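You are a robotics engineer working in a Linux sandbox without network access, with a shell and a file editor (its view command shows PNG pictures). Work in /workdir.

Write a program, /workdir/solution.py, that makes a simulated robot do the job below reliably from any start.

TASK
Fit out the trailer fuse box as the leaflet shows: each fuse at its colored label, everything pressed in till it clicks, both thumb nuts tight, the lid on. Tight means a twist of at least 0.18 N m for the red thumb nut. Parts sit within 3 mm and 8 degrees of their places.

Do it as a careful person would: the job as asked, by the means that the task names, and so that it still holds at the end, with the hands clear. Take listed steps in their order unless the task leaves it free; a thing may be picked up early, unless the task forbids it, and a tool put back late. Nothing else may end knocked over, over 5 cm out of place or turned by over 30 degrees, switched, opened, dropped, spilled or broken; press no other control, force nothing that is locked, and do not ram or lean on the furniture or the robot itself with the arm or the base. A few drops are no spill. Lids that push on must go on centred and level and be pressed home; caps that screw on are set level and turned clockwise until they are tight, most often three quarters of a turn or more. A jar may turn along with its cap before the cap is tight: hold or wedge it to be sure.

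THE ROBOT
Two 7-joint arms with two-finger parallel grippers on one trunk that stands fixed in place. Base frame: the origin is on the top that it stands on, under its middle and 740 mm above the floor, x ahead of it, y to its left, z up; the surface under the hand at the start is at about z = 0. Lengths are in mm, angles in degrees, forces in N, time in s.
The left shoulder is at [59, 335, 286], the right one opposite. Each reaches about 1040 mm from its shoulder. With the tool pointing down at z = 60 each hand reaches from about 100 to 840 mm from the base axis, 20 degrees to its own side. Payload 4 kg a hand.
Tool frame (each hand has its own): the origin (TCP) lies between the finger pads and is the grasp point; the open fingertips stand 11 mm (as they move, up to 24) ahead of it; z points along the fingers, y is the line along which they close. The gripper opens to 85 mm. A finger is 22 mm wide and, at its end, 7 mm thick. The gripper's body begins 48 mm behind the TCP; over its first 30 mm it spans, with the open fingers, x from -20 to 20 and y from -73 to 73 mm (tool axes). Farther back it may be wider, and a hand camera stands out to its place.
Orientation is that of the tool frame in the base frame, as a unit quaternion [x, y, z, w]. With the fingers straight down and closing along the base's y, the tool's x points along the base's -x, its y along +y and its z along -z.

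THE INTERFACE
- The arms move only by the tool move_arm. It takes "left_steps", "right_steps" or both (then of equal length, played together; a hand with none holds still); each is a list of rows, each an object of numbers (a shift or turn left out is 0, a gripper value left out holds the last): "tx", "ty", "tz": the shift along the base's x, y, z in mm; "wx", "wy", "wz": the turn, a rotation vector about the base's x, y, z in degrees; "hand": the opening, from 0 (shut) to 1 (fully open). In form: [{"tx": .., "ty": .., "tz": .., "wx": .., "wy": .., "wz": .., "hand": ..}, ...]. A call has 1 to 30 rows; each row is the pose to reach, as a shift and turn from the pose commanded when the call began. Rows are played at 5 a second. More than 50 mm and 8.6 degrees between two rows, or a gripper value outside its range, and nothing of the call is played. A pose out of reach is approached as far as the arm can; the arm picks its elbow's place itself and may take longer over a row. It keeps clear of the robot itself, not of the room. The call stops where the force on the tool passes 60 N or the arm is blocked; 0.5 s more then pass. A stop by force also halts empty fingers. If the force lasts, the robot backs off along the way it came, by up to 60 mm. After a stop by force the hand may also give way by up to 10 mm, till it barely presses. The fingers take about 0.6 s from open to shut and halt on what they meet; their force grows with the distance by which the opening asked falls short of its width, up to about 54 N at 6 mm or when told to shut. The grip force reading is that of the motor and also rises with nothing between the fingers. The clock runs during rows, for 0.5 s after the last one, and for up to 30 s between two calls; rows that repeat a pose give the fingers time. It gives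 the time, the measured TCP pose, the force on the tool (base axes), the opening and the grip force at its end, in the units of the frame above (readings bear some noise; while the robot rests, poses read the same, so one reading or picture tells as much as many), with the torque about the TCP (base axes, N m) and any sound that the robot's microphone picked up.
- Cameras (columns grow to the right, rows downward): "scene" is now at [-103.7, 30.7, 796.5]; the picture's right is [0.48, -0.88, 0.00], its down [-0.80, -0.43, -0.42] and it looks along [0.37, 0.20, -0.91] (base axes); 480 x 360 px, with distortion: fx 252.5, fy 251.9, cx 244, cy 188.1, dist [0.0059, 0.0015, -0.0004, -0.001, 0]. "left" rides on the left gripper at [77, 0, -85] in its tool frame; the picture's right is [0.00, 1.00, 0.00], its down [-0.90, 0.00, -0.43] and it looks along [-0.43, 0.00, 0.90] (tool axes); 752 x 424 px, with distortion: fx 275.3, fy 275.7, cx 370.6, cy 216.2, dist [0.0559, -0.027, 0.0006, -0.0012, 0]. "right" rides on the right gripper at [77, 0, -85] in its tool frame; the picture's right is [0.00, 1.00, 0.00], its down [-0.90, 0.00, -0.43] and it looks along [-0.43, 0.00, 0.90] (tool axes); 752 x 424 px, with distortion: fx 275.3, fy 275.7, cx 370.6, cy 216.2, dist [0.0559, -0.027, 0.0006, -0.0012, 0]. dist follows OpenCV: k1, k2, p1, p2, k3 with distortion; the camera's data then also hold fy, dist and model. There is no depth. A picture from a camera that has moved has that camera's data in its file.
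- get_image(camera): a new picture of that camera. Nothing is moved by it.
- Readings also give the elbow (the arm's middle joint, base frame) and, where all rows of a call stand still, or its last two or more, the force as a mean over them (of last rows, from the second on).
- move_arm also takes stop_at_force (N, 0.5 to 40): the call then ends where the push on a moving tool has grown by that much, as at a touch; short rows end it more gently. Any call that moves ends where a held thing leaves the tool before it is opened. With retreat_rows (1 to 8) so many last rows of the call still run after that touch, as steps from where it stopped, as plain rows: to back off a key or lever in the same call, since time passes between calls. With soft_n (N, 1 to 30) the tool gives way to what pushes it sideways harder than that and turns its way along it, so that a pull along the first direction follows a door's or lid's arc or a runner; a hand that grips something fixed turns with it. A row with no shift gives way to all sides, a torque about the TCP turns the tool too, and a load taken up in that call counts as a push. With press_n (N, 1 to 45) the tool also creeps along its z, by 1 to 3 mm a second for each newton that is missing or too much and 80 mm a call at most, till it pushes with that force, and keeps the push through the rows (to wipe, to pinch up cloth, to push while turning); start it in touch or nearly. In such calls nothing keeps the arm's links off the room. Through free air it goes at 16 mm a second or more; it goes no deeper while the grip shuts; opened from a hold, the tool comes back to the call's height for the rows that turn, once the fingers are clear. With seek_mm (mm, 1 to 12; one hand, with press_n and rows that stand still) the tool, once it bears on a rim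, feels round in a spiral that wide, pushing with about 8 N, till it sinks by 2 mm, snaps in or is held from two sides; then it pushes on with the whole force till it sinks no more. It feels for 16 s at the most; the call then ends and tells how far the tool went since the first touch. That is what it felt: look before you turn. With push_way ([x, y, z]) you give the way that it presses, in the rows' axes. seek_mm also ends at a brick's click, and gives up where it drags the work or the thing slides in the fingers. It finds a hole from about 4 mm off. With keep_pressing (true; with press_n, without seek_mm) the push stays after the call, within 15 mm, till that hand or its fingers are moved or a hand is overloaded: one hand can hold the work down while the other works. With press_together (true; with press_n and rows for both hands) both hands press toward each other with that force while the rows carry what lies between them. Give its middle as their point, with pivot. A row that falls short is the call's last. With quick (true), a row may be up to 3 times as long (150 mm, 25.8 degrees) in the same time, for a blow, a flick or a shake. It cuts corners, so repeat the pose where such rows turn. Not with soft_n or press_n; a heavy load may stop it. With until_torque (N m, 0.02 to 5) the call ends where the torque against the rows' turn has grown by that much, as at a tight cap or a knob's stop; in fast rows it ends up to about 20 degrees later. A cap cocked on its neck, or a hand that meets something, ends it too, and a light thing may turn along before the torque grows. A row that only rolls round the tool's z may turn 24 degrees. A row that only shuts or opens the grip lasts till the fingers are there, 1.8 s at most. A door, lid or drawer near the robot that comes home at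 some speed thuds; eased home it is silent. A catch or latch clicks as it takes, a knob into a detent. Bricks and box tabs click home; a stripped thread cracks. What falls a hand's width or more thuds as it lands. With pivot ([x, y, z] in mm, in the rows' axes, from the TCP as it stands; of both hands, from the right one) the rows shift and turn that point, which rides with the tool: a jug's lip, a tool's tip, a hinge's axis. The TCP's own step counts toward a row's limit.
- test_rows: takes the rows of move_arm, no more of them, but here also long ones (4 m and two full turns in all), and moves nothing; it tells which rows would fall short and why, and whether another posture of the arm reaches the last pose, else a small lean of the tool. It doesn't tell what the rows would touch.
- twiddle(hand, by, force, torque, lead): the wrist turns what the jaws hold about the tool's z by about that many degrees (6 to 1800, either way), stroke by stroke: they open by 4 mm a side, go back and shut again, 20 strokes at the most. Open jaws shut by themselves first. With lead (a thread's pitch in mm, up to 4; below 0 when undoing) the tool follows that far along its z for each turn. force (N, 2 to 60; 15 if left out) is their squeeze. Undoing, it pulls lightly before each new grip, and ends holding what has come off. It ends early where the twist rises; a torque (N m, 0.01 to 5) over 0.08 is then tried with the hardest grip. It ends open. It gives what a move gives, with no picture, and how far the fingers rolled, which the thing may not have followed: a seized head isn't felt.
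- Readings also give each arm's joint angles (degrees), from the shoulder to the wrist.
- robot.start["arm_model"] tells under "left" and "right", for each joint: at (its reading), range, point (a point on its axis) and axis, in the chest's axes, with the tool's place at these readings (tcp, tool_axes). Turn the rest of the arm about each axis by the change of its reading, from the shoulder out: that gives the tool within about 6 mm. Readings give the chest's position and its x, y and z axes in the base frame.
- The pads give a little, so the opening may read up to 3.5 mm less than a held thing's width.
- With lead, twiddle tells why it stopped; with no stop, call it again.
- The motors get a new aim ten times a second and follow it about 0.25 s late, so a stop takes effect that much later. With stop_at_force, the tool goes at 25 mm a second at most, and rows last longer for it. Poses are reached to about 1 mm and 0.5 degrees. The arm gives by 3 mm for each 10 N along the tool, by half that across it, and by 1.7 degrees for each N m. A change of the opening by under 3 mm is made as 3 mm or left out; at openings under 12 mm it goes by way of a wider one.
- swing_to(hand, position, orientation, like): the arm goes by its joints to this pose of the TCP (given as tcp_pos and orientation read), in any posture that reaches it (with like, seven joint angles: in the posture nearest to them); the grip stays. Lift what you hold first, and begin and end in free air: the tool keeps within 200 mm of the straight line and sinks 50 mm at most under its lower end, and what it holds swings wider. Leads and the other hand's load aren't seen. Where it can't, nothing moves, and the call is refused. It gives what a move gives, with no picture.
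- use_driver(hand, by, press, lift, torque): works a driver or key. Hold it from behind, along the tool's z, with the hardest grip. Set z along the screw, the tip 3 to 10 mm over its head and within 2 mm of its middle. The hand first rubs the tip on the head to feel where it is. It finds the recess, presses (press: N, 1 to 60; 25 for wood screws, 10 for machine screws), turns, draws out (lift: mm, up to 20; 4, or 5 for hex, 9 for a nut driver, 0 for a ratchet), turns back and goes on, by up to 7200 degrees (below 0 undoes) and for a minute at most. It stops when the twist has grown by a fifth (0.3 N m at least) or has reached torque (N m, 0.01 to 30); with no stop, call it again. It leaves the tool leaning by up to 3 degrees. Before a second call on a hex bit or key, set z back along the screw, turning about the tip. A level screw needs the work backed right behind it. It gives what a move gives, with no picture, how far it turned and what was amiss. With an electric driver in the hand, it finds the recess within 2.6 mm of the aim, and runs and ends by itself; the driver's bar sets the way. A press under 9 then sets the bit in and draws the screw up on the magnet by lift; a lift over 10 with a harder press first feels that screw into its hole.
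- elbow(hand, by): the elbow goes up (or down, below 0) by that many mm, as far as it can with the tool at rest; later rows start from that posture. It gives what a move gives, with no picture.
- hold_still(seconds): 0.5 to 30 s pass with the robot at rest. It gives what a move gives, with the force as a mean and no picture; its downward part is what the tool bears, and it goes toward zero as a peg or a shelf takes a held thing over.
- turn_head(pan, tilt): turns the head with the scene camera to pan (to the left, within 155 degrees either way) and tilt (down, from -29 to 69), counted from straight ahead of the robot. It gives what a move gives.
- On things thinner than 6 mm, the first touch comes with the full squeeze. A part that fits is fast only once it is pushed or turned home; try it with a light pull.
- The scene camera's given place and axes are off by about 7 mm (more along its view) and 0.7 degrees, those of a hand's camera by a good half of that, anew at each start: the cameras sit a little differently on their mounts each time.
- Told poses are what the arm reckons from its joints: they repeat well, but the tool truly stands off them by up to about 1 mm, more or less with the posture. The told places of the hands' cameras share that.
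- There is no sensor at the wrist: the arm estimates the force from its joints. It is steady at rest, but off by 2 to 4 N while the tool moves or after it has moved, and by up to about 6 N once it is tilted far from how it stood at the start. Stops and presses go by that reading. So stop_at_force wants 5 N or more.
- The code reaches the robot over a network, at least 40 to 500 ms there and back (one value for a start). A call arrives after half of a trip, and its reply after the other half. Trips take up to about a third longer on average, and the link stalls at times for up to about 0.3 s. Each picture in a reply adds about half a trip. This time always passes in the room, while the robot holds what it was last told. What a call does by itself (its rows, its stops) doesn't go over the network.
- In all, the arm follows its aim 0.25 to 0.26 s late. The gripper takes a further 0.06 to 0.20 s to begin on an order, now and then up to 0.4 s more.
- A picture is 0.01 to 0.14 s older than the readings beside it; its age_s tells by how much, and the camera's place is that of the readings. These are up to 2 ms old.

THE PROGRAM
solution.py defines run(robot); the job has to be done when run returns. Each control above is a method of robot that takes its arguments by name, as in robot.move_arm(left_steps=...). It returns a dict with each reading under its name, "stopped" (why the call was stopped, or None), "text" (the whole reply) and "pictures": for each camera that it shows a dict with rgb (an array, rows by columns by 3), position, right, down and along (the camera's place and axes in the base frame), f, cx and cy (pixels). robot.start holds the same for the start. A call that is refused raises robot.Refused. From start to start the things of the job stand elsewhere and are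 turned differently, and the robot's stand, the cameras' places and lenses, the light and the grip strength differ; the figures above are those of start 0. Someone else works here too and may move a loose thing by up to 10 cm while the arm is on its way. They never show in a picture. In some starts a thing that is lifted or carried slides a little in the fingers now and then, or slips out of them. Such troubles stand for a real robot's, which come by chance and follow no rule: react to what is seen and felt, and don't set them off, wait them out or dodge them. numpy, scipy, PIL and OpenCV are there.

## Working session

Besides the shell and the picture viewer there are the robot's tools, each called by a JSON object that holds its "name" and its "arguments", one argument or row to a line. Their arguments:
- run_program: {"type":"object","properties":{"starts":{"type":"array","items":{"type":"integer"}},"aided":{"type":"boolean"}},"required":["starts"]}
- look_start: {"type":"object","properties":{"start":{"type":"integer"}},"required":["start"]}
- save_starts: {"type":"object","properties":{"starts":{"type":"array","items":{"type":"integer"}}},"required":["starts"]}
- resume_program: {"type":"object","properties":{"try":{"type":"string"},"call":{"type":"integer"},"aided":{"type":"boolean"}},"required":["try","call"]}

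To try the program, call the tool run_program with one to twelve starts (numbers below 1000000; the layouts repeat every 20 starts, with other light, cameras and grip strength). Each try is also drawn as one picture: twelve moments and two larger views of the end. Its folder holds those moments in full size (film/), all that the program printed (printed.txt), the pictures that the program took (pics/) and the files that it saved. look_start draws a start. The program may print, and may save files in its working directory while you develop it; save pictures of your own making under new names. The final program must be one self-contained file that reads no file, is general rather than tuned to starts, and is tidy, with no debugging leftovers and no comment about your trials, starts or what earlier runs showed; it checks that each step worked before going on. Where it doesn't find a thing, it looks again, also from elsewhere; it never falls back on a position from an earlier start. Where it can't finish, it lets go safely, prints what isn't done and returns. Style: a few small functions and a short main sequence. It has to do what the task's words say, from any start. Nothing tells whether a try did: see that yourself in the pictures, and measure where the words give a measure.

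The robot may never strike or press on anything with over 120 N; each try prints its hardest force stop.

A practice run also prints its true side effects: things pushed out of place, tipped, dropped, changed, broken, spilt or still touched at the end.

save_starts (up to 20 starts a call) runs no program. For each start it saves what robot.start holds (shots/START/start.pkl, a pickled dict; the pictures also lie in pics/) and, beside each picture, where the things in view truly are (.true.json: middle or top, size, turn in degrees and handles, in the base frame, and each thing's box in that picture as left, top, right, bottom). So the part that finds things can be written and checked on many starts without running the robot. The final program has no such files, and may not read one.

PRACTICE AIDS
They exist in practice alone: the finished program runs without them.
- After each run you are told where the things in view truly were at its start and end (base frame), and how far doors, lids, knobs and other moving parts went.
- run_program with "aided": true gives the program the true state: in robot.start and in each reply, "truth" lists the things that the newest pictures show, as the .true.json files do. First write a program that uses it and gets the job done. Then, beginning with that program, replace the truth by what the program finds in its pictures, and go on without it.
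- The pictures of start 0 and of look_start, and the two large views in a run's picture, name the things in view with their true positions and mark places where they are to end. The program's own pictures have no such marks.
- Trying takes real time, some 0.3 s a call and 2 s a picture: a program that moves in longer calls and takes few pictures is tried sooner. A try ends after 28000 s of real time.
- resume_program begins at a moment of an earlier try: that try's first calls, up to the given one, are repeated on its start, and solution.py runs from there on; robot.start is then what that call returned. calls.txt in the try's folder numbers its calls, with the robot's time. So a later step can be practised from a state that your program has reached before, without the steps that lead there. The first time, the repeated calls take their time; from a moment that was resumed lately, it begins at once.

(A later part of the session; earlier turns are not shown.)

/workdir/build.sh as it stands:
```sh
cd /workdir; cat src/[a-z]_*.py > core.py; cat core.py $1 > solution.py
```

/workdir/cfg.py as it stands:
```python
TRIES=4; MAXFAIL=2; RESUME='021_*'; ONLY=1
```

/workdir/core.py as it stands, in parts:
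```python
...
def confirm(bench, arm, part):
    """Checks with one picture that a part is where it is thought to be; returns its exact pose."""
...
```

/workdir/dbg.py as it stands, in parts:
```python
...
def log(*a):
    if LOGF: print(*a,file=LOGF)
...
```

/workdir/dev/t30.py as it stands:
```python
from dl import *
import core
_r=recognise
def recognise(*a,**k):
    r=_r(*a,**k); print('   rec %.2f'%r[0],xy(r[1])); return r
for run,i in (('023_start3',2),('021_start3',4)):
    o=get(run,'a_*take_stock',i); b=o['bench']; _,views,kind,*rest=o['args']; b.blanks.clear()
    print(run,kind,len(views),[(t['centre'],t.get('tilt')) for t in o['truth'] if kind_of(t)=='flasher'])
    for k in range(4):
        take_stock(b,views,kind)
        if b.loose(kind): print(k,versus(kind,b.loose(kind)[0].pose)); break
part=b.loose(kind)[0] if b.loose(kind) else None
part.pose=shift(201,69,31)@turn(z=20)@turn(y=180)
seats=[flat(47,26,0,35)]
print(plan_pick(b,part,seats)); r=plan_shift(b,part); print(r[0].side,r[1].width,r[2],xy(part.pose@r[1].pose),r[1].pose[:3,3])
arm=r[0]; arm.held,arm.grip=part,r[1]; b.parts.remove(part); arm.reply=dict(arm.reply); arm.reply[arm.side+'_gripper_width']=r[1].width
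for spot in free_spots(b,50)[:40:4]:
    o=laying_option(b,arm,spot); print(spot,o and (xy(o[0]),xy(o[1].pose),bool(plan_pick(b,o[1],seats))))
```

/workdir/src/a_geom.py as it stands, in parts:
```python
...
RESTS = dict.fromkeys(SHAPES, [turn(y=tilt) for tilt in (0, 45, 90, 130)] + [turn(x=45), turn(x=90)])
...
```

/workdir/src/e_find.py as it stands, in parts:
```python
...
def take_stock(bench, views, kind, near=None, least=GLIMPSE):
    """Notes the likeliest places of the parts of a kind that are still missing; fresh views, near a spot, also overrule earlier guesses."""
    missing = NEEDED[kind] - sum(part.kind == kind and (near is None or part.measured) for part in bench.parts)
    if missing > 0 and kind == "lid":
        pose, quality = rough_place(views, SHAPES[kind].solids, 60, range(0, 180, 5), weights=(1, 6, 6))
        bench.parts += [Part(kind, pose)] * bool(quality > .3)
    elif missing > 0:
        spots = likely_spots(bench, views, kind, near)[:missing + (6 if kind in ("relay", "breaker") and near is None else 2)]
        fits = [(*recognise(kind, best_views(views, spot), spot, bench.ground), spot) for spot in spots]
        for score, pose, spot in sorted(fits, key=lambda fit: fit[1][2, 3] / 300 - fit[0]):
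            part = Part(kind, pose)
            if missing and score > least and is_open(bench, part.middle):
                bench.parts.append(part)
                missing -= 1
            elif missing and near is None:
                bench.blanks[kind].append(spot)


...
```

```bash
cd /workdir && sed -i 's/(6 if kind in ("relay", "breaker") and near is None else 2)/(6 if near is None else 2)/' src/e_find.py && sh build.sh "dbg.py cfg.py" && cd dev && python t30.py && cat t21.py
```

```text
023_start3 flasher 8 [([163.0, 65.0, 15.0], 98)]
0 est [164  65  15] y-7 t102 | err [ 1.3 -0.3  0.3] true y118.0 t98
021_start3 flasher 8 [([201.0, 69.0, 22.0], 180)]
2 est [202  69  22] y78 t180 | err [ 0.9  0.1 -0.5] true y168.0 t180
None
right 28.0 44.0 (201.0,69.0,30.8 y20 t180) [0.  0.  0.2]
(160, 0) ('(164.7,-8.1,30.7 y120 t130)', '(164.8,-8.2,14.0 y120 t90)', True)
(190, 60) ('(199.3,60.0,30.7 y-180 t130)', '(199.5,60.0,14.0 y180 t90)', True)
(160, 120) ('(169.3,120.0,30.7 y-180 t130)', '(169.5,120.0,14.0 y180 t90)', True)
(130, -120) None
(160, -90) None
(160, -180) None
(130, -180) None
(160, 210) ('(169.3,210.0,30.7 y-180 t130)', '(169.5,210.0,14.0 y180 t90)', True)
(130, 210) ('(139.3,210.0,30.7 y-180 t130)', '(139.5,210.0,14.0 y180 t90)', True)
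(130, 30) ('(139.3,30.0,30.7 y-180 t130)', '(139.5,30.0,14.0 y180 t90)', True)
from lib import *
for s in map(int,sys.argv[1:]):
    b,V,C,G,T=load(s); t0=time.time(); RV=[v for t,g in G.items() if t[0]=='rack' for v in g]
    if len(RV)<3: continue
    core.look_round=lambda *a,**k:RV; core.place_box=lambda b:0
    V_=b.views; core.place_box=lambda b:setattr(b,'views',V_); get_bearings(b); o=''; t1=time.time()
    for p in b.parts:
        d=[norm(apply(p.pose,p.shape.middle)-t['centre']) for t in T if kind_of(t)==p.kind]+[99]
        if min(d)>3 and p.kind!='lid' and not(p.kind=='nut' and 57<min(d)<62): o+=' %s:%d'%(p.kind,min(d))+(xy(p.pose) if min(d)>15 else '')
    print(s,'%.0fs'%(t1-t0),dict(NEEDED-Counter(p.kind for p in b.parts)),o)
    for p in b.loose():
        g=[g for t,g in G.items() if t[0]!='rack' and norm(p.middle[:2]-np.array(t[1][:2]))<25]
        if g and not p.measured: measure(b,p,g[0])
    o=''; left=b.loose()
    for kind,place in SOCKETS+HOLDERS+[('main fuse',0),('nut',0),('lid',0)]:
        p=next((p for p in left if p.kind==kind),None)
        if not p: continue
        left.remove(p)
        seats={'main fuse':[flat(0,-150,y,30) for y in(90,-90)],'nut':[flat(31,-150,y,39) for y in range(0,360,45)],'lid':[flat(0,0,y,12) for y in(0,180)]}.get(kind) or [flat(*place,y,35) for y in((0,180) if SHAPES[kind] in BODIES else(0,))]
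        pl=plan_pick(b,p,seats) or plan_shift(b,p)
        if pl and pl[1].use!='shift': o+=' '+pl[0].side[0].upper()+pl[1].use[0]+('~' if pl[1].use=='fit' and pl[1].cost else ''); continue
        o+=' [%s %s t%d]'%(kind[:3],p.middle.round().astype(int).tolist(),np.degrees(np.arccos(p.pose[2,2].clip(-1,1))))+('%s%s%d/%d'%(pl[0].side[0].upper(),pl[1].use[0],pl[2]-pl[1].width,np.degrees(np.arccos(-(p.pose@pl[1].pose)[2,2].clip(-1,1)))) +' w%d r%.1f c%.1f'%(pl[1].width,b.room(pl[0],p.pose@pl[1].pose,pl[2],[p]),pl[1].cost) if pl else 'NONE')
    print('   ',o,'%.0fs'%(time.time()-t1))
```

```bash
cd /workdir && echo "TRIES=4; MAXFAIL=2" > cfg.py; sh build.sh "dbg.py cfg.py"; python -c "import solution"
```

```text
(no output)
```

{"name": "run_program", "arguments": {
  "starts": [4,8,0,5,9,10,12,13],
  "aided": true
}}

```text
start 4: the program ran to its end; ended at 3467 s after 1521 calls; force stops 1, the hardest at 65 N; side effects: none; picture: runs/025_start4/film.png
truly, at the start (base frame, mm): main fuse middle [206.0, -21.0, 29.0], turned -2.0 degrees; green blade fuse middle [255.0, -129.0, 27.0], turned -92.0 degrees; yellow blade fuse middle [301.0, -85.0, 27.0], turned -92.0 degrees; circuit breaker middle [298.0, -177.0, 32.0], turned -92.0 degrees; orange blade fuse middle [260.0, 9.0, 27.0], turned -92.0 degrees; blue blade fuse middle [303.0, -39.0, 27.0], turned -92.0 degrees; red blade fuse middle [258.0, -37.0, 27.0], turned -92.0 degrees; orange blade fuse middle [250.0, 87.0, 9.0], turned -58.0 degrees; yellow blade fuse middle [256.0, -83.0, 27.0], turned -92.0 degrees; green blade fuse middle [299.0, -131.0, 27.0], turned -92.0 degrees; circuit breaker middle [253.0, -175.0, 32.0], turned -92.0 degrees; plug-in relay middle [437.0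, -171.0, 14.0], turned 174.0 degrees; turn signal flasher middle [338.0, 69.0, 14.0], turned 180.0 degrees; plug-in relay middle [118.0, 51.0, 14.0], turned 119.0 degrees; plug-in relay middle [126.0, 101.0, 14.0], turned 75.0 degrees; red thumb nut middle [202.0, -111.0, 32.0], turned -92.0 degrees
truly, at the end (base frame, mm): main fuse middle [250.0, 119.0, 36.0], turned -90.0 degrees; green blade fuse middle [244.0, 350.0, 40.0], turned -90.0 degrees; yellow blade fuse middle [203.0, 270.0, 40.0], turned -90.0 degrees; circuit breaker middle [203.0, 190.0, 45.0], turned -90.0 degrees; orange blade fuse middle [244.0, 230.0, 40.0], turned -90.0 degrees; blue blade fuse middle [244.0, 190.0, 40.0], turned -90.0 degrees; red blade fuse middle [203.0, 350.0, 40.0], turned -90.0 degrees; orange blade fuse middle [203.0, 309.0, 43.0], turned 90.0 degrees; yellow blade fuse middle [244.0, 310.0, 40.0], turned -90.0 degrees; green blade fuse middle [203.0, 230.0, 40.0], turned -90.0 degrees; circuit breaker middle [244.0, 270.0, 45.0], turned -90.0 degrees; plug-in relay middle [295.0, 192.0, 43.0], turned -90.0 degrees; turn signal flasher middle [296.0, 296.0, 45.0], turned -91.0 degrees; plug-in relay middle [295.0, 244.0, 43.0], turned -90.0 degrees; plug-in relay middle [296.0, 349.0, 43.0], turned -90.0 degrees; red thumb nut middle [281.0, 120.0, 41.0], turned -46.0 degrees
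relay at (47, 78): it doesn't click
relay at (47, 78): it doesn't click
orange at (-47, 40): it doesn't click
orange at (-47, 40): no orange is to be found
orange at (-47, 40): no orange is to be found
orange at (-47, 40): no orange is to be found
Not done: orange at (-47, 40)

start 8: the program ran to its end; ended at 2849 s after 1088 calls; force stops 1, the hardest at 60 N; side effects: none; picture: runs/025_start8/film.png
truly, at the start (base frame, mm): main fuse middle [212.0, -395.0, 29.0], turned 17.0 degrees; green blade fuse middle [293.0, -480.0, 27.0], turned -73.0 degrees; yellow blade fuse middle [370.0, -393.0, 19.0], turned -73.0 degrees; circuit breaker middle [350.0, -511.0, 32.0], turned -73.0 degrees; orange blade fuse middle [341.0, -235.0, 5.0], turned 88.0 degrees; blue blade fuse middle [523.0, -358.0, 5.0], turned 132.0 degrees; red blade fuse middle [267.0, -392.0, 27.0], turned -73.0 degrees; orange blade fuse middle [500.0, -225.0, 5.0], turned 64.0 degrees; yellow blade fuse middle [280.0, -436.0, 27.0], turned -73.0 degrees; green blade fuse middle [337.0, -467.0, 27.0], turned -73.0 degrees; circuit breaker middle [307.0, -524.0, 32.0], turned -73.0 degrees; plug-in relay middle [448.0, -448.0, 14.0], turned -148.0 degrees; turn signal flasher middle [422.0, -571.0, 15.0], turned -117.0 degrees; plug-in relay middle [468.0, -217.0, 14.0], turned -34.0 degrees; plug-in relay middle [452.0, -82.0, 14.0], turned -153.0 degrees; red thumb nut middle [238.0, -481.0, 32.0], turned -73.0 degrees
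truly, at the end (base frame, mm): main fuse middle [351.0, -181.0, 36.0], turned 90.0 degrees; green blade fuse middle [344.0, 50.0, 40.0], turned 90.0 degrees; yellow blade fuse middle [303.0, -30.0, 40.0], turned 90.0 degrees; circuit breaker middle [303.0, -110.0, 45.0], turned 90.0 degrees; orange blade fuse middle [303.0, 10.0, 40.0], turned 90.0 degrees; blue blade fuse middle [344.0, -110.0, 40.0], turned 90.0 degrees; red blade fuse middle [303.0, 50.0, 40.0], turned -90.0 degrees; orange blade fuse middle [344.0, -70.0, 40.0], turned 90.0 degrees; yellow blade fuse middle [344.0, 10.0, 40.0], turned 90.0 degrees; green blade fuse middle [303.0, -70.0, 40.0], turned 90.0 degrees; circuit breaker middle [344.0, -30.0, 45.0], turned 90.0 degrees; plug-in relay middle [395.0, 48.0, 43.0], turned -90.0 degrees; turn signal flasher middle [396.0, -4.0, 45.0], turned -89.0 degrees; plug-in relay middle [396.0, -108.0, 43.0], turned -90.0 degrees; plug-in relay middle [396.0, -56.0, 43.0], turned -90.0 degrees; red thumb nut middle [319.0, -180.0, 41.0], turned 108.0 degrees

start 0: the program ran to its end; ended at 2145 s after 954 calls; force stops 0; side effects: none; picture: runs/025_start0/film.png
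truly, at the start (base frame, mm): main fuse middle [207.0, -10.0, 29.0], turned 0.0 degrees; green blade fuse middle [260.0, -116.0, 27.0], turned -90.0 degrees; yellow blade fuse middle [305.0, -70.0, 27.0], turned -90.0 degrees; circuit breaker middle [305.0, -162.0, 32.0], turned -90.0 degrees; orange blade fuse middle [347.0, 69.0, 5.0], turned 92.0 degrees; blue blade fuse middle [410.0, -9.0, 5.0], turned 178.0 degrees; red blade fuse middle [260.0, -24.0, 27.0], turned -90.0 degrees; orange blade fuse middle [305.0, 22.0, 27.0], turned -90.0 degrees; yellow blade fuse middle [260.0, -70.0, 27.0], turned -90.0 degrees; green blade fuse middle [305.0, -116.0, 27.0], turned -90.0 degrees; circuit breaker middle [260.0, -162.0, 32.0], turned -90.0 degrees; plug-in relay middle [385.0, -240.0, 14.0], turned -127.0 degrees; turn signal flasher middle [423.0, -130.0, 14.0], turned -4.0 degrees; plug-in relay middle [417.0, -69.0, 14.0], turned -15.0 degrees; plug-in relay middle [398.0, 166.0, 14.0], turned -31.0 degrees; red thumb nut middle [207.0, -100.0, 32.0], turned -90.0 degrees
truly, at the end (base frame, mm): main fuse middle [251.0, 119.0, 36.0], turned -90.0 degrees; green blade fuse middle [244.0, 350.0, 40.0], turned -90.0 degrees; yellow blade fuse middle [203.0, 270.0, 40.0], turned -90.0 degrees; circuit breaker middle [203.0, 190.0, 45.0], turned -90.0 degrees; orange blade fuse middle [203.0, 310.0, 40.0], turned 90.0 degrees; blue blade fuse middle [244.0, 190.0, 40.0], turned 90.0 degrees; red blade fuse middle [203.0, 350.0, 40.0], turned -90.0 degrees; orange blade fuse middle [244.0, 230.0, 40.0], turned -90.0 degrees; yellow blade fuse middle [244.0, 310.0, 40.0], turned -90.0 degrees; green blade fuse middle [203.0, 230.0, 40.0], turned -90.0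 degrees; circuit breaker middle [244.0, 270.0, 45.0], turned -90.0 degrees; plug-in relay middle [296.0, 244.0, 43.0], turned -90.0 degrees; turn signal flasher middle [296.0, 296.0, 45.0], turned -89.0 degrees; plug-in relay middle [295.0, 348.0, 43.0], turned -90.0 degrees; plug-in relay middle [296.0, 193.0, 43.0], turned -90.0 degrees; red thumb nut middle [281.0, 120.0, 41.0], turned -92.0 degrees
relay at (47, 78): it isn't where it should be

start 5: the program ran to its end; ended at 2324 s after 982 calls; force stops 0; side effects: none; picture: runs/025_start5/film.png
truly, at the start (base frame, mm): main fuse middle [307.0, -60.0, 29.0], turned 0.0 degrees; green blade fuse middle [360.0, -166.0, 27.0], turned -90.0 degrees; yellow blade fuse middle [405.0, -120.0, 27.0], turned -90.0 degrees; circuit breaker middle [405.0, -212.0, 32.0], turned -90.0 degrees; orange blade fuse middle [364.0, 92.0, 12.0], turned -74.0 degrees; blue blade fuse middle [463.0, -27.0, 21.0], turned 97.0 degrees; red blade fuse middle [360.0, -74.0, 27.0], turned -90.0 degrees; orange blade fuse middle [434.0, 45.0, 9.0], turned -163.0 degrees; yellow blade fuse middle [360.0, -120.0, 27.0], turned -90.0 degrees; green blade fuse middle [610.0, -138.0, 5.0], turned 154.0 degrees; circuit breaker middle [360.0, -212.0, 32.0], turned -90.0 degrees; plug-in relay middle [443.0, -276.0, 14.0], turned 22.0 degrees; turn signal flasher middle [237.0, -155.0, 14.0], turned 62.0 degrees; plug-in relay middle [467.0, 215.0, 14.0], turned -61.0 degrees; plug-in relay middle [444.0, 126.0, 17.0], turned 0.0 degrees; red thumb nut middle [307.0, -150.0, 32.0], turned -90.0 degrees
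truly, at the end (base frame, mm): main fuse middle [350.0, 69.0, 36.0], turned 90.0 degrees; green blade fuse middle [344.0, 300.0, 40.0], turned 90.0 degrees; yellow blade fuse middle [303.0, 220.0, 40.0], turned -90.0 degrees; circuit breaker middle [303.0, 140.0, 45.0], turned -90.0 degrees; orange blade fuse middle [303.0, 260.0, 40.0], turned 90.0 degrees; blue blade fuse middle [344.0, 140.0, 40.0], turned 90.0 degrees; red blade fuse middle [303.0, 300.0, 40.0], turned -90.0 degrees; orange blade fuse middle [344.0, 181.0, 40.0], turned 90.0 degrees; green blade fuse middle [303.0, 180.0, 40.0], turned 90.0 degrees; circuit breaker middle [344.0, 220.0, 45.0], turned -90.0 degrees; plug-in relay middle [396.0, 142.0, 43.0], turned -90.0 degrees; turn signal flasher middle [396.0, 246.0, 45.0], turned -90.0 degrees; plug-in relay middle [395.0, 194.0, 43.0], turned -90.0 degrees; plug-in relay middle [395.0, 298.0, 43.0], turned -90.0 degrees; red thumb nut middle [381.0, 70.0, 41.0], turned -87.0 degrees; red thumb nut middle [319.0, 70.0, 41.0], turned -110.0 degrees
flasher at (47, 26): stopped in row 2 (left hand): the held thing left the tool; the commanded pose is now the measured one

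start 9: the program ran to its end; ended at 2342 s after 1002 calls; force stops 0; side effects: none; picture: runs/025_start9/film.png
truly, at the start (base frame, mm): main fuse middle [307.0, -410.0, 29.0], turned 0.0 degrees; green blade fuse middle [360.0, -516.0, 27.0], turned -90.0 degrees; yellow blade fuse middle [405.0, -470.0, 27.0], turned -90.0 degrees; circuit breaker middle [405.0, -562.0, 32.0], turned -90.0 degrees; orange blade fuse middle [360.0, -378.0, 27.0], turned -90.0 degrees; blue blade fuse middle [538.0, -392.0, 5.0], turned 174.0 degrees; red blade fuse middle [360.0, -424.0, 27.0], turned -90.0 degrees; orange blade fuse middle [410.0, -328.0, 6.0], turned -144.0 degrees; yellow blade fuse middle [360.0, -470.0, 27.0], turned -90.0 degrees; green blade fuse middle [459.0, -492.0, 19.0], turned 90.0 degrees; circuit breaker middle [360.0, -562.0, 32.0], turned -90.0 degrees; plug-in relay middle [246.0, -598.0, 14.0], turned 146.0 degrees; turn signal flasher middle [212.0, -432.0, 14.0], turned 7.0 degrees; plug-in relay middle [230.0, -157.0, 14.0], turned -109.0 degrees; plug-in relay middle [317.0, -658.0, 14.0], turned -139.0 degrees; red thumb nut middle [307.0, -500.0, 32.0], turned -90.0 degrees
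truly, at the end (base frame, mm): main fuse middle [351.0, -281.0, 36.0], turned -90.0 degrees; green blade fuse middle [344.0, -50.0, 40.0], turned 90.0 degrees; yellow blade fuse middle [303.0, -130.0, 40.0], turned 90.0 degrees; circuit breaker middle [303.0, -210.0, 45.0], turned 90.0 degrees; orange blade fuse middle [344.0, -170.0, 40.0], turned -90.0 degrees; blue blade fuse middle [344.0, -210.0, 40.0], turned 90.0 degrees; red blade fuse middle [303.0, -50.0, 40.0], turned -90.0 degrees; orange blade fuse middle [303.0, -90.0, 40.0], turned 90.0 degrees; yellow blade fuse middle [344.0, -90.0, 40.0], turned 90.0 degrees; green blade fuse middle [303.0, -170.0, 40.0], turned -90.0 degrees; circuit breaker middle [344.0, -130.0, 45.0], turned 90.0 degrees; plug-in relay middle [396.0, -156.0, 43.0], turned -90.0 degrees; turn signal flasher middle [396.0, -104.0, 45.0], turned -89.0 degrees; plug-in relay middle [396.0, -208.0, 43.0], turned -90.0 degrees; plug-in relay middle [396.0, -52.0, 43.0], turned -90.0 degrees; red thumb nut middle [381.0, -280.0, 41.0], turned -49.0 degrees

start 10: the program ran to its end; ended at 2093 s after 969 calls; force stops 0; side effects: none; picture: runs/025_start10/film.png
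truly, at the start (base frame, mm): main fuse middle [316.0, -89.0, 29.0], turned 0.0 degrees; green blade fuse middle [369.0, -195.0, 27.0], turned -90.0 degrees; yellow blade fuse middle [470.0, -170.0, 19.0], turned 90.0 degrees; circuit breaker middle [414.0, -241.0, 32.0], turned -90.0 degrees; orange blade fuse middle [369.0, -57.0, 27.0], turned -90.0 degrees; blue blade fuse middle [414.0, -103.0, 27.0], turned -90.0 degrees; red blade fuse middle [369.0, -103.0, 27.0], turned -90.0 degrees; orange blade fuse middle [414.0, -57.0, 27.0], turned -90.0 degrees; yellow blade fuse middle [369.0, -149.0, 27.0], turned -90.0 degrees; green blade fuse middle [414.0, -195.0, 27.0], turned -90.0 degrees; circuit breaker middle [369.0, -241.0, 32.0], turned -90.0 degrees; plug-in relay middle [252.0, 20.0, 16.0], turned -90.0 degrees; turn signal flasher middle [166.0, -70.0, 14.0], turned -151.0 degrees; plug-in relay middle [385.0, 68.0, 18.0], turned 0.0 degrees; plug-in relay middle [176.0, -148.0, 14.0], turned -111.0 degrees; red thumb nut middle [316.0, -179.0, 32.0], turned -90.0 degrees
truly, at the end (base frame, mm): main fuse middle [301.0, 69.0, 36.0], turned -90.0 degrees; green blade fuse middle [294.0, 300.0, 40.0], turned -90.0 degrees; yellow blade fuse middle [253.0, 220.0, 40.0], turned 90.0 degrees; circuit breaker middle [253.0, 140.0, 45.0], turned -90.0 degrees; orange blade fuse middle [294.0, 180.0, 40.0], turned -90.0 degrees; blue blade fuse middle [294.0, 140.0, 40.0], turned -90.0 degrees; red blade fuse middle [253.0, 300.0, 40.0], turned -90.0 degrees; orange blade fuse middle [253.0, 260.0, 40.0], turned -90.0 degrees; yellow blade fuse middle [294.0, 260.0, 40.0], turned -90.0 degrees; green blade fuse middle [253.0, 180.0, 40.0], turned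 -90.0 degrees; circuit breaker middle [294.0, 220.0, 45.0], turned -90.0 degrees; plug-in relay middle [346.0, 298.0, 43.0], turned -90.0 degrees; turn signal flasher middle [346.0, 246.0, 45.0], turned -90.0 degrees; plug-in relay middle [345.0, 194.0, 43.0], turned -90.0 degrees; plug-in relay middle [346.0, 142.0, 43.0], turned -90.0 degrees; red thumb nut middle [269.0, 70.0, 41.0], turned 106.0 degrees
thumb nut at (31, -150): it isn't where it should be
lid: stopped in row 2 (left hand): the held thing left the tool; the commanded pose is now the measured one

start 12: the program ran to its end; ended at 2054 s after 839 calls; force stops 0; side effects: none; picture: runs/025_start12/film.png
truly, at the start (base frame, mm): main fuse middle [278.0, -372.0, 29.0], turned 12.0 degrees; green blade fuse middle [351.0, -465.0, 27.0], turned -78.0 degrees; yellow blade fuse middle [386.0, -411.0, 27.0], turned -78.0 degrees; circuit breaker middle [405.0, -501.0, 32.0], turned -78.0 degrees; orange blade fuse middle [323.0, -330.0, 27.0], turned -78.0 degrees; blue blade fuse middle [377.0, -366.0, 27.0], turned -78.0 degrees; red blade fuse middle [333.0, -375.0, 27.0], turned -78.0 degrees; orange blade fuse middle [460.0, -236.0, 5.0], turned -58.0 degrees; yellow blade fuse middle [342.0, -420.0, 27.0], turned -78.0 degrees; green blade fuse middle [395.0, -456.0, 27.0], turned -78.0 degrees; circuit breaker middle [361.0, -510.0, 32.0], turned -78.0 degrees; plug-in relay middle [334.0, -214.0, 18.0], turned -93.0 degrees; turn signal flasher middle [353.0, -577.0, 14.0], turned -86.0 degrees; plug-in relay middle [257.0, -530.0, 14.0], turned -2.0 degrees; plug-in relay middle [494.0, -110.0, 14.0], turned -102.0 degrees; red thumb nut middle [296.0,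 -460.0, 32.0], turned -78.0 degrees
truly, at the end (base frame, mm): main fuse middle [351.0, -180.0, 36.0], turned 90.0 degrees; green blade fuse middle [344.0, 50.0, 40.0], turned 90.0 degrees; yellow blade fuse middle [303.0, -30.0, 40.0], turned 90.0 degrees; circuit breaker middle [303.0, -110.0, 45.0], turned 90.0 degrees; orange blade fuse middle [344.0, -70.0, 40.0], turned -90.0 degrees; blue blade fuse middle [344.0, -109.0, 40.0], turned -90.0 degrees; red blade fuse middle [303.0, 50.0, 40.0], turned 90.0 degrees; orange blade fuse middle [303.0, 10.0, 40.0], turned 90.0 degrees; yellow blade fuse middle [344.0, 10.0, 40.0], turned 90.0 degrees; green blade fuse middle [303.0, -70.0, 40.0], turned 90.0 degrees; circuit breaker middle [344.0, -30.0, 45.0], turned 90.0 degrees; plug-in relay middle [395.0, -108.0, 43.0], turned -90.0 degrees; turn signal flasher middle [396.0, -4.0, 45.0], turned -89.0 degrees; plug-in relay middle [396.0, -56.0, 43.0], turned -90.0 degrees; plug-in relay middle [396.0, 48.0, 43.0], turned -90.0 degrees; red thumb nut middle [381.0, -180.0, 41.0], turned -17.0 degrees
orange at (-47, 40): it isn't where it should be

start 13: the program ran to its end; ended at 2128 s after 928 calls; force stops 0; side effects: none; picture: runs/025_start13/film.png
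truly, at the start (base frame, mm): main fuse middle [240.0, -443.0, 29.0], turned -9.0 degrees; green blade fuse middle [277.0, -556.0, 27.0], turned -99.0 degrees; yellow blade fuse middle [328.0, -518.0, 27.0], turned -99.0 degrees; circuit breaker middle [314.0, -609.0, 32.0], turned -99.0 degrees; orange blade fuse middle [298.0, -420.0, 27.0], turned -99.0 degrees; blue blade fuse middle [465.0, -471.0, 5.0], turned -95.0 degrees; red blade fuse middle [291.0, -465.0, 27.0], turned -99.0 degrees; orange blade fuse middle [486.0, -202.0, 5.0], turned -95.0 degrees; yellow blade fuse middle [284.0, -511.0, 27.0], turned -99.0 degrees; green blade fuse middle [526.0, -576.0, 5.0], turned 174.0 degrees; circuit breaker middle [270.0, -602.0, 32.0], turned -99.0 degrees; plug-in relay middle [484.0, -258.0, 14.0], turned -166.0 degrees; turn signal flasher middle [538.0, -481.0, 14.0], turned -164.0 degrees; plug-in relay middle [364.0, -336.0, 14.0], turned 114.0 degrees; red thumb nut middle [227.0, -532.0, 32.0], turned -99.0 degrees; fuse box lid middle [380.0, 230.0, 39.0], turned 157.0 degrees
truly, at the end (base frame, mm): main fuse middle [350.0, -281.0, 36.0], turned 90.0 degrees; green blade fuse middle [344.0, -50.0, 40.0], turned 90.0 degrees; yellow blade fuse middle [303.0, -129.0, 40.0], turned 90.0 degrees; circuit breaker middle [303.0, -210.0, 45.0], turned 90.0 degrees; orange blade fuse middle [344.0, -170.0, 40.0], turned -90.0 degrees; blue blade fuse middle [344.0, -210.0, 40.0], turned -90.0 degrees; red blade fuse middle [303.0, -50.0, 40.0], turned 90.0 degrees; orange blade fuse middle [303.0, -90.0, 40.0], turned 90.0 degrees; green blade fuse middle [303.0, -170.0, 40.0], turned 90.0 degrees; circuit breaker middle [344.0, -130.0, 45.0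], turned 90.0 degrees; plug-in relay middle [396.0, -156.0, 43.0], turned -90.0 degrees; turn signal flasher middle [396.0, -104.0, 45.0], turned -89.0 degrees; plug-in relay middle [396.0, -208.0, 43.0], turned -90.0 degrees; plug-in relay middle [396.0, -52.0, 43.0], turned -90.0 degrees; red thumb nut middle [381.0, -280.0, 42.0], turned -37.0 degrees; red thumb nut middle [319.0, -280.0, 41.0], turned 31.0 degrees
green at (-47, -40): the fingers didn't get hold of it
```

```bash
cd /workdir; cat > ev <<'E'
#!/bin/sh
# ev RUNPREFIX : unusual events of a batch
for f in runs/$1*/log.txt; do echo "== $(dirname $f | cut -c6-) $(tail -1 $f)"; awk '/^STEP/{st=$2" "$3} /< peek/{pk=$0; sub(/.*\| err/,"err",pk); sub(/seat.*/,"",pk); n=0} /< press/{n++; if(($5=="False" && st!~/main|thumb/) || n>1) {print st, (n==1?pk:""), $0}} / ! /&&!/travel|hand_over|confirm/{print st,$0} /> push_home|> survey/&&st!~/^-1/{print st,$0} /STOP/&&!/twidd.*twist|stop_at_force|left the tool/{print st,$0}' $f | sed 's/  */ /g; s/\[ /[/g; s/< press //; s/; the commanded.*//' | cut -c1-${W:-150} | uniq -c | sed 's/^ *1 //'; done
E
chmod +x ev; ./ev 025
```

```text
== 025_start0 END call 954 clock 2145.3 cpu 120
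0 relay ! pick it isn't where it should be
== 025_start10 END call 969 clock 2092.5 cpu 96
0 relay err [-0.3 0.5 0.2] true y-90.0 t2 #115 n24 False [1.4 -0.2 3.7] F [1.8 0.5 55.6] 
0 relay #136 n20 True [3.1 0.6 -0.8] F [6.4 5.7 27.8] 
15 thumb ! pick it isn't where it should be
17 lid ! pick stopped in row 2 (left hand): the held thing left the tool
== 025_start12 END call 839 clock 2054.0 cpu 96
10 orange ! pick it isn't where it should be
== 025_start13 END call 928 clock 2128.1 cpu 102
12 green ! pick the fingers didn't get hold of it
== 025_start4 END call 1521 clock 3466.9 cpu 225
0 relay err [0.1 -0.5 0.2] true y-90.0 t0 #130 n23 False [2.6 -0. 3.3] F [4.3 -0.6 55.3] 
0 relay #141 n10 False [0.7 0. 10.7] F [0.2 0.3 23.1] 
0 relay #163 n21 False [1.4 -0.3 2.8] F [2.3 -2.5 52.3] 
0 relay #174 n10 False [0.2 -0.2 10.2] F [-2. -1.9 22.8] 
0 relay #197 n22 False [0.1 -0.5 2.8] F [0.9 -3.5 52.3] 
0 relay #220 n22 False [4.6 -0. 2.7] F [-1.3 0.8 4.3] 
0 relay #242 n21 False [1.3 -0.1 0.9] F [4.2 -0.8 53.4] 
0 relay > push_home 
0 relay #255 n9 False [0.5 1.4 11.2] F [1.8 5.1 22.6] 
0 relay ! push_home it doesn't click
0 relay err [-3.9 -0.4 -3.3] true y-90.0 t30 #288 n23 False [0.2 -0.7 1.5] F [1. -2. 52.4] 
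0 relay > push_home 
0 relay #301 n10 False [0.6 0.2 10.7] F [-0.4 0.8 25.2] 
0 relay ! push_home it doesn't click
10 orange err [-0.1 -2. -0.7] true y90.0 t0 #874 n37 False [0.1 -1.5 1.5] F [-0.5 -0.8 0.2] 
10 orange > push_home 
10 orange ! push_home it doesn't click
      9 10 orange > survey 
== 025_start5 END call 982 clock 2324.1 cpu 137
== 025_start8 END call 1088 clock 2849.0 cpu 128
7 orange err [0.5 1.6 -0.6] true y90.0 t6 #520 n31 False [0.5 2. 0.5] F [0.3 1.3 52.7] 
7 orange > push_home 
7 orange #552 n28 True [0.1 -1.3 2.3] F [1.9 -2.2 43.4] 
== 025_start9 END call 1002 clock 2342.2 cpu 108
0 relay err [-0.3 0.8 1.2] true y-90.0 t3 #122 n32 False [1.6 -0.6 4.5] F [4.8 -0.3 54.9] 
0 relay #137 n14 False [-0. -0.1 11.9] F [-2.3 0.5 24.9] 
0 relay #167 n29 True [-0.5 -0. 1. ] F [0.4 -2.2 43.2] 
```

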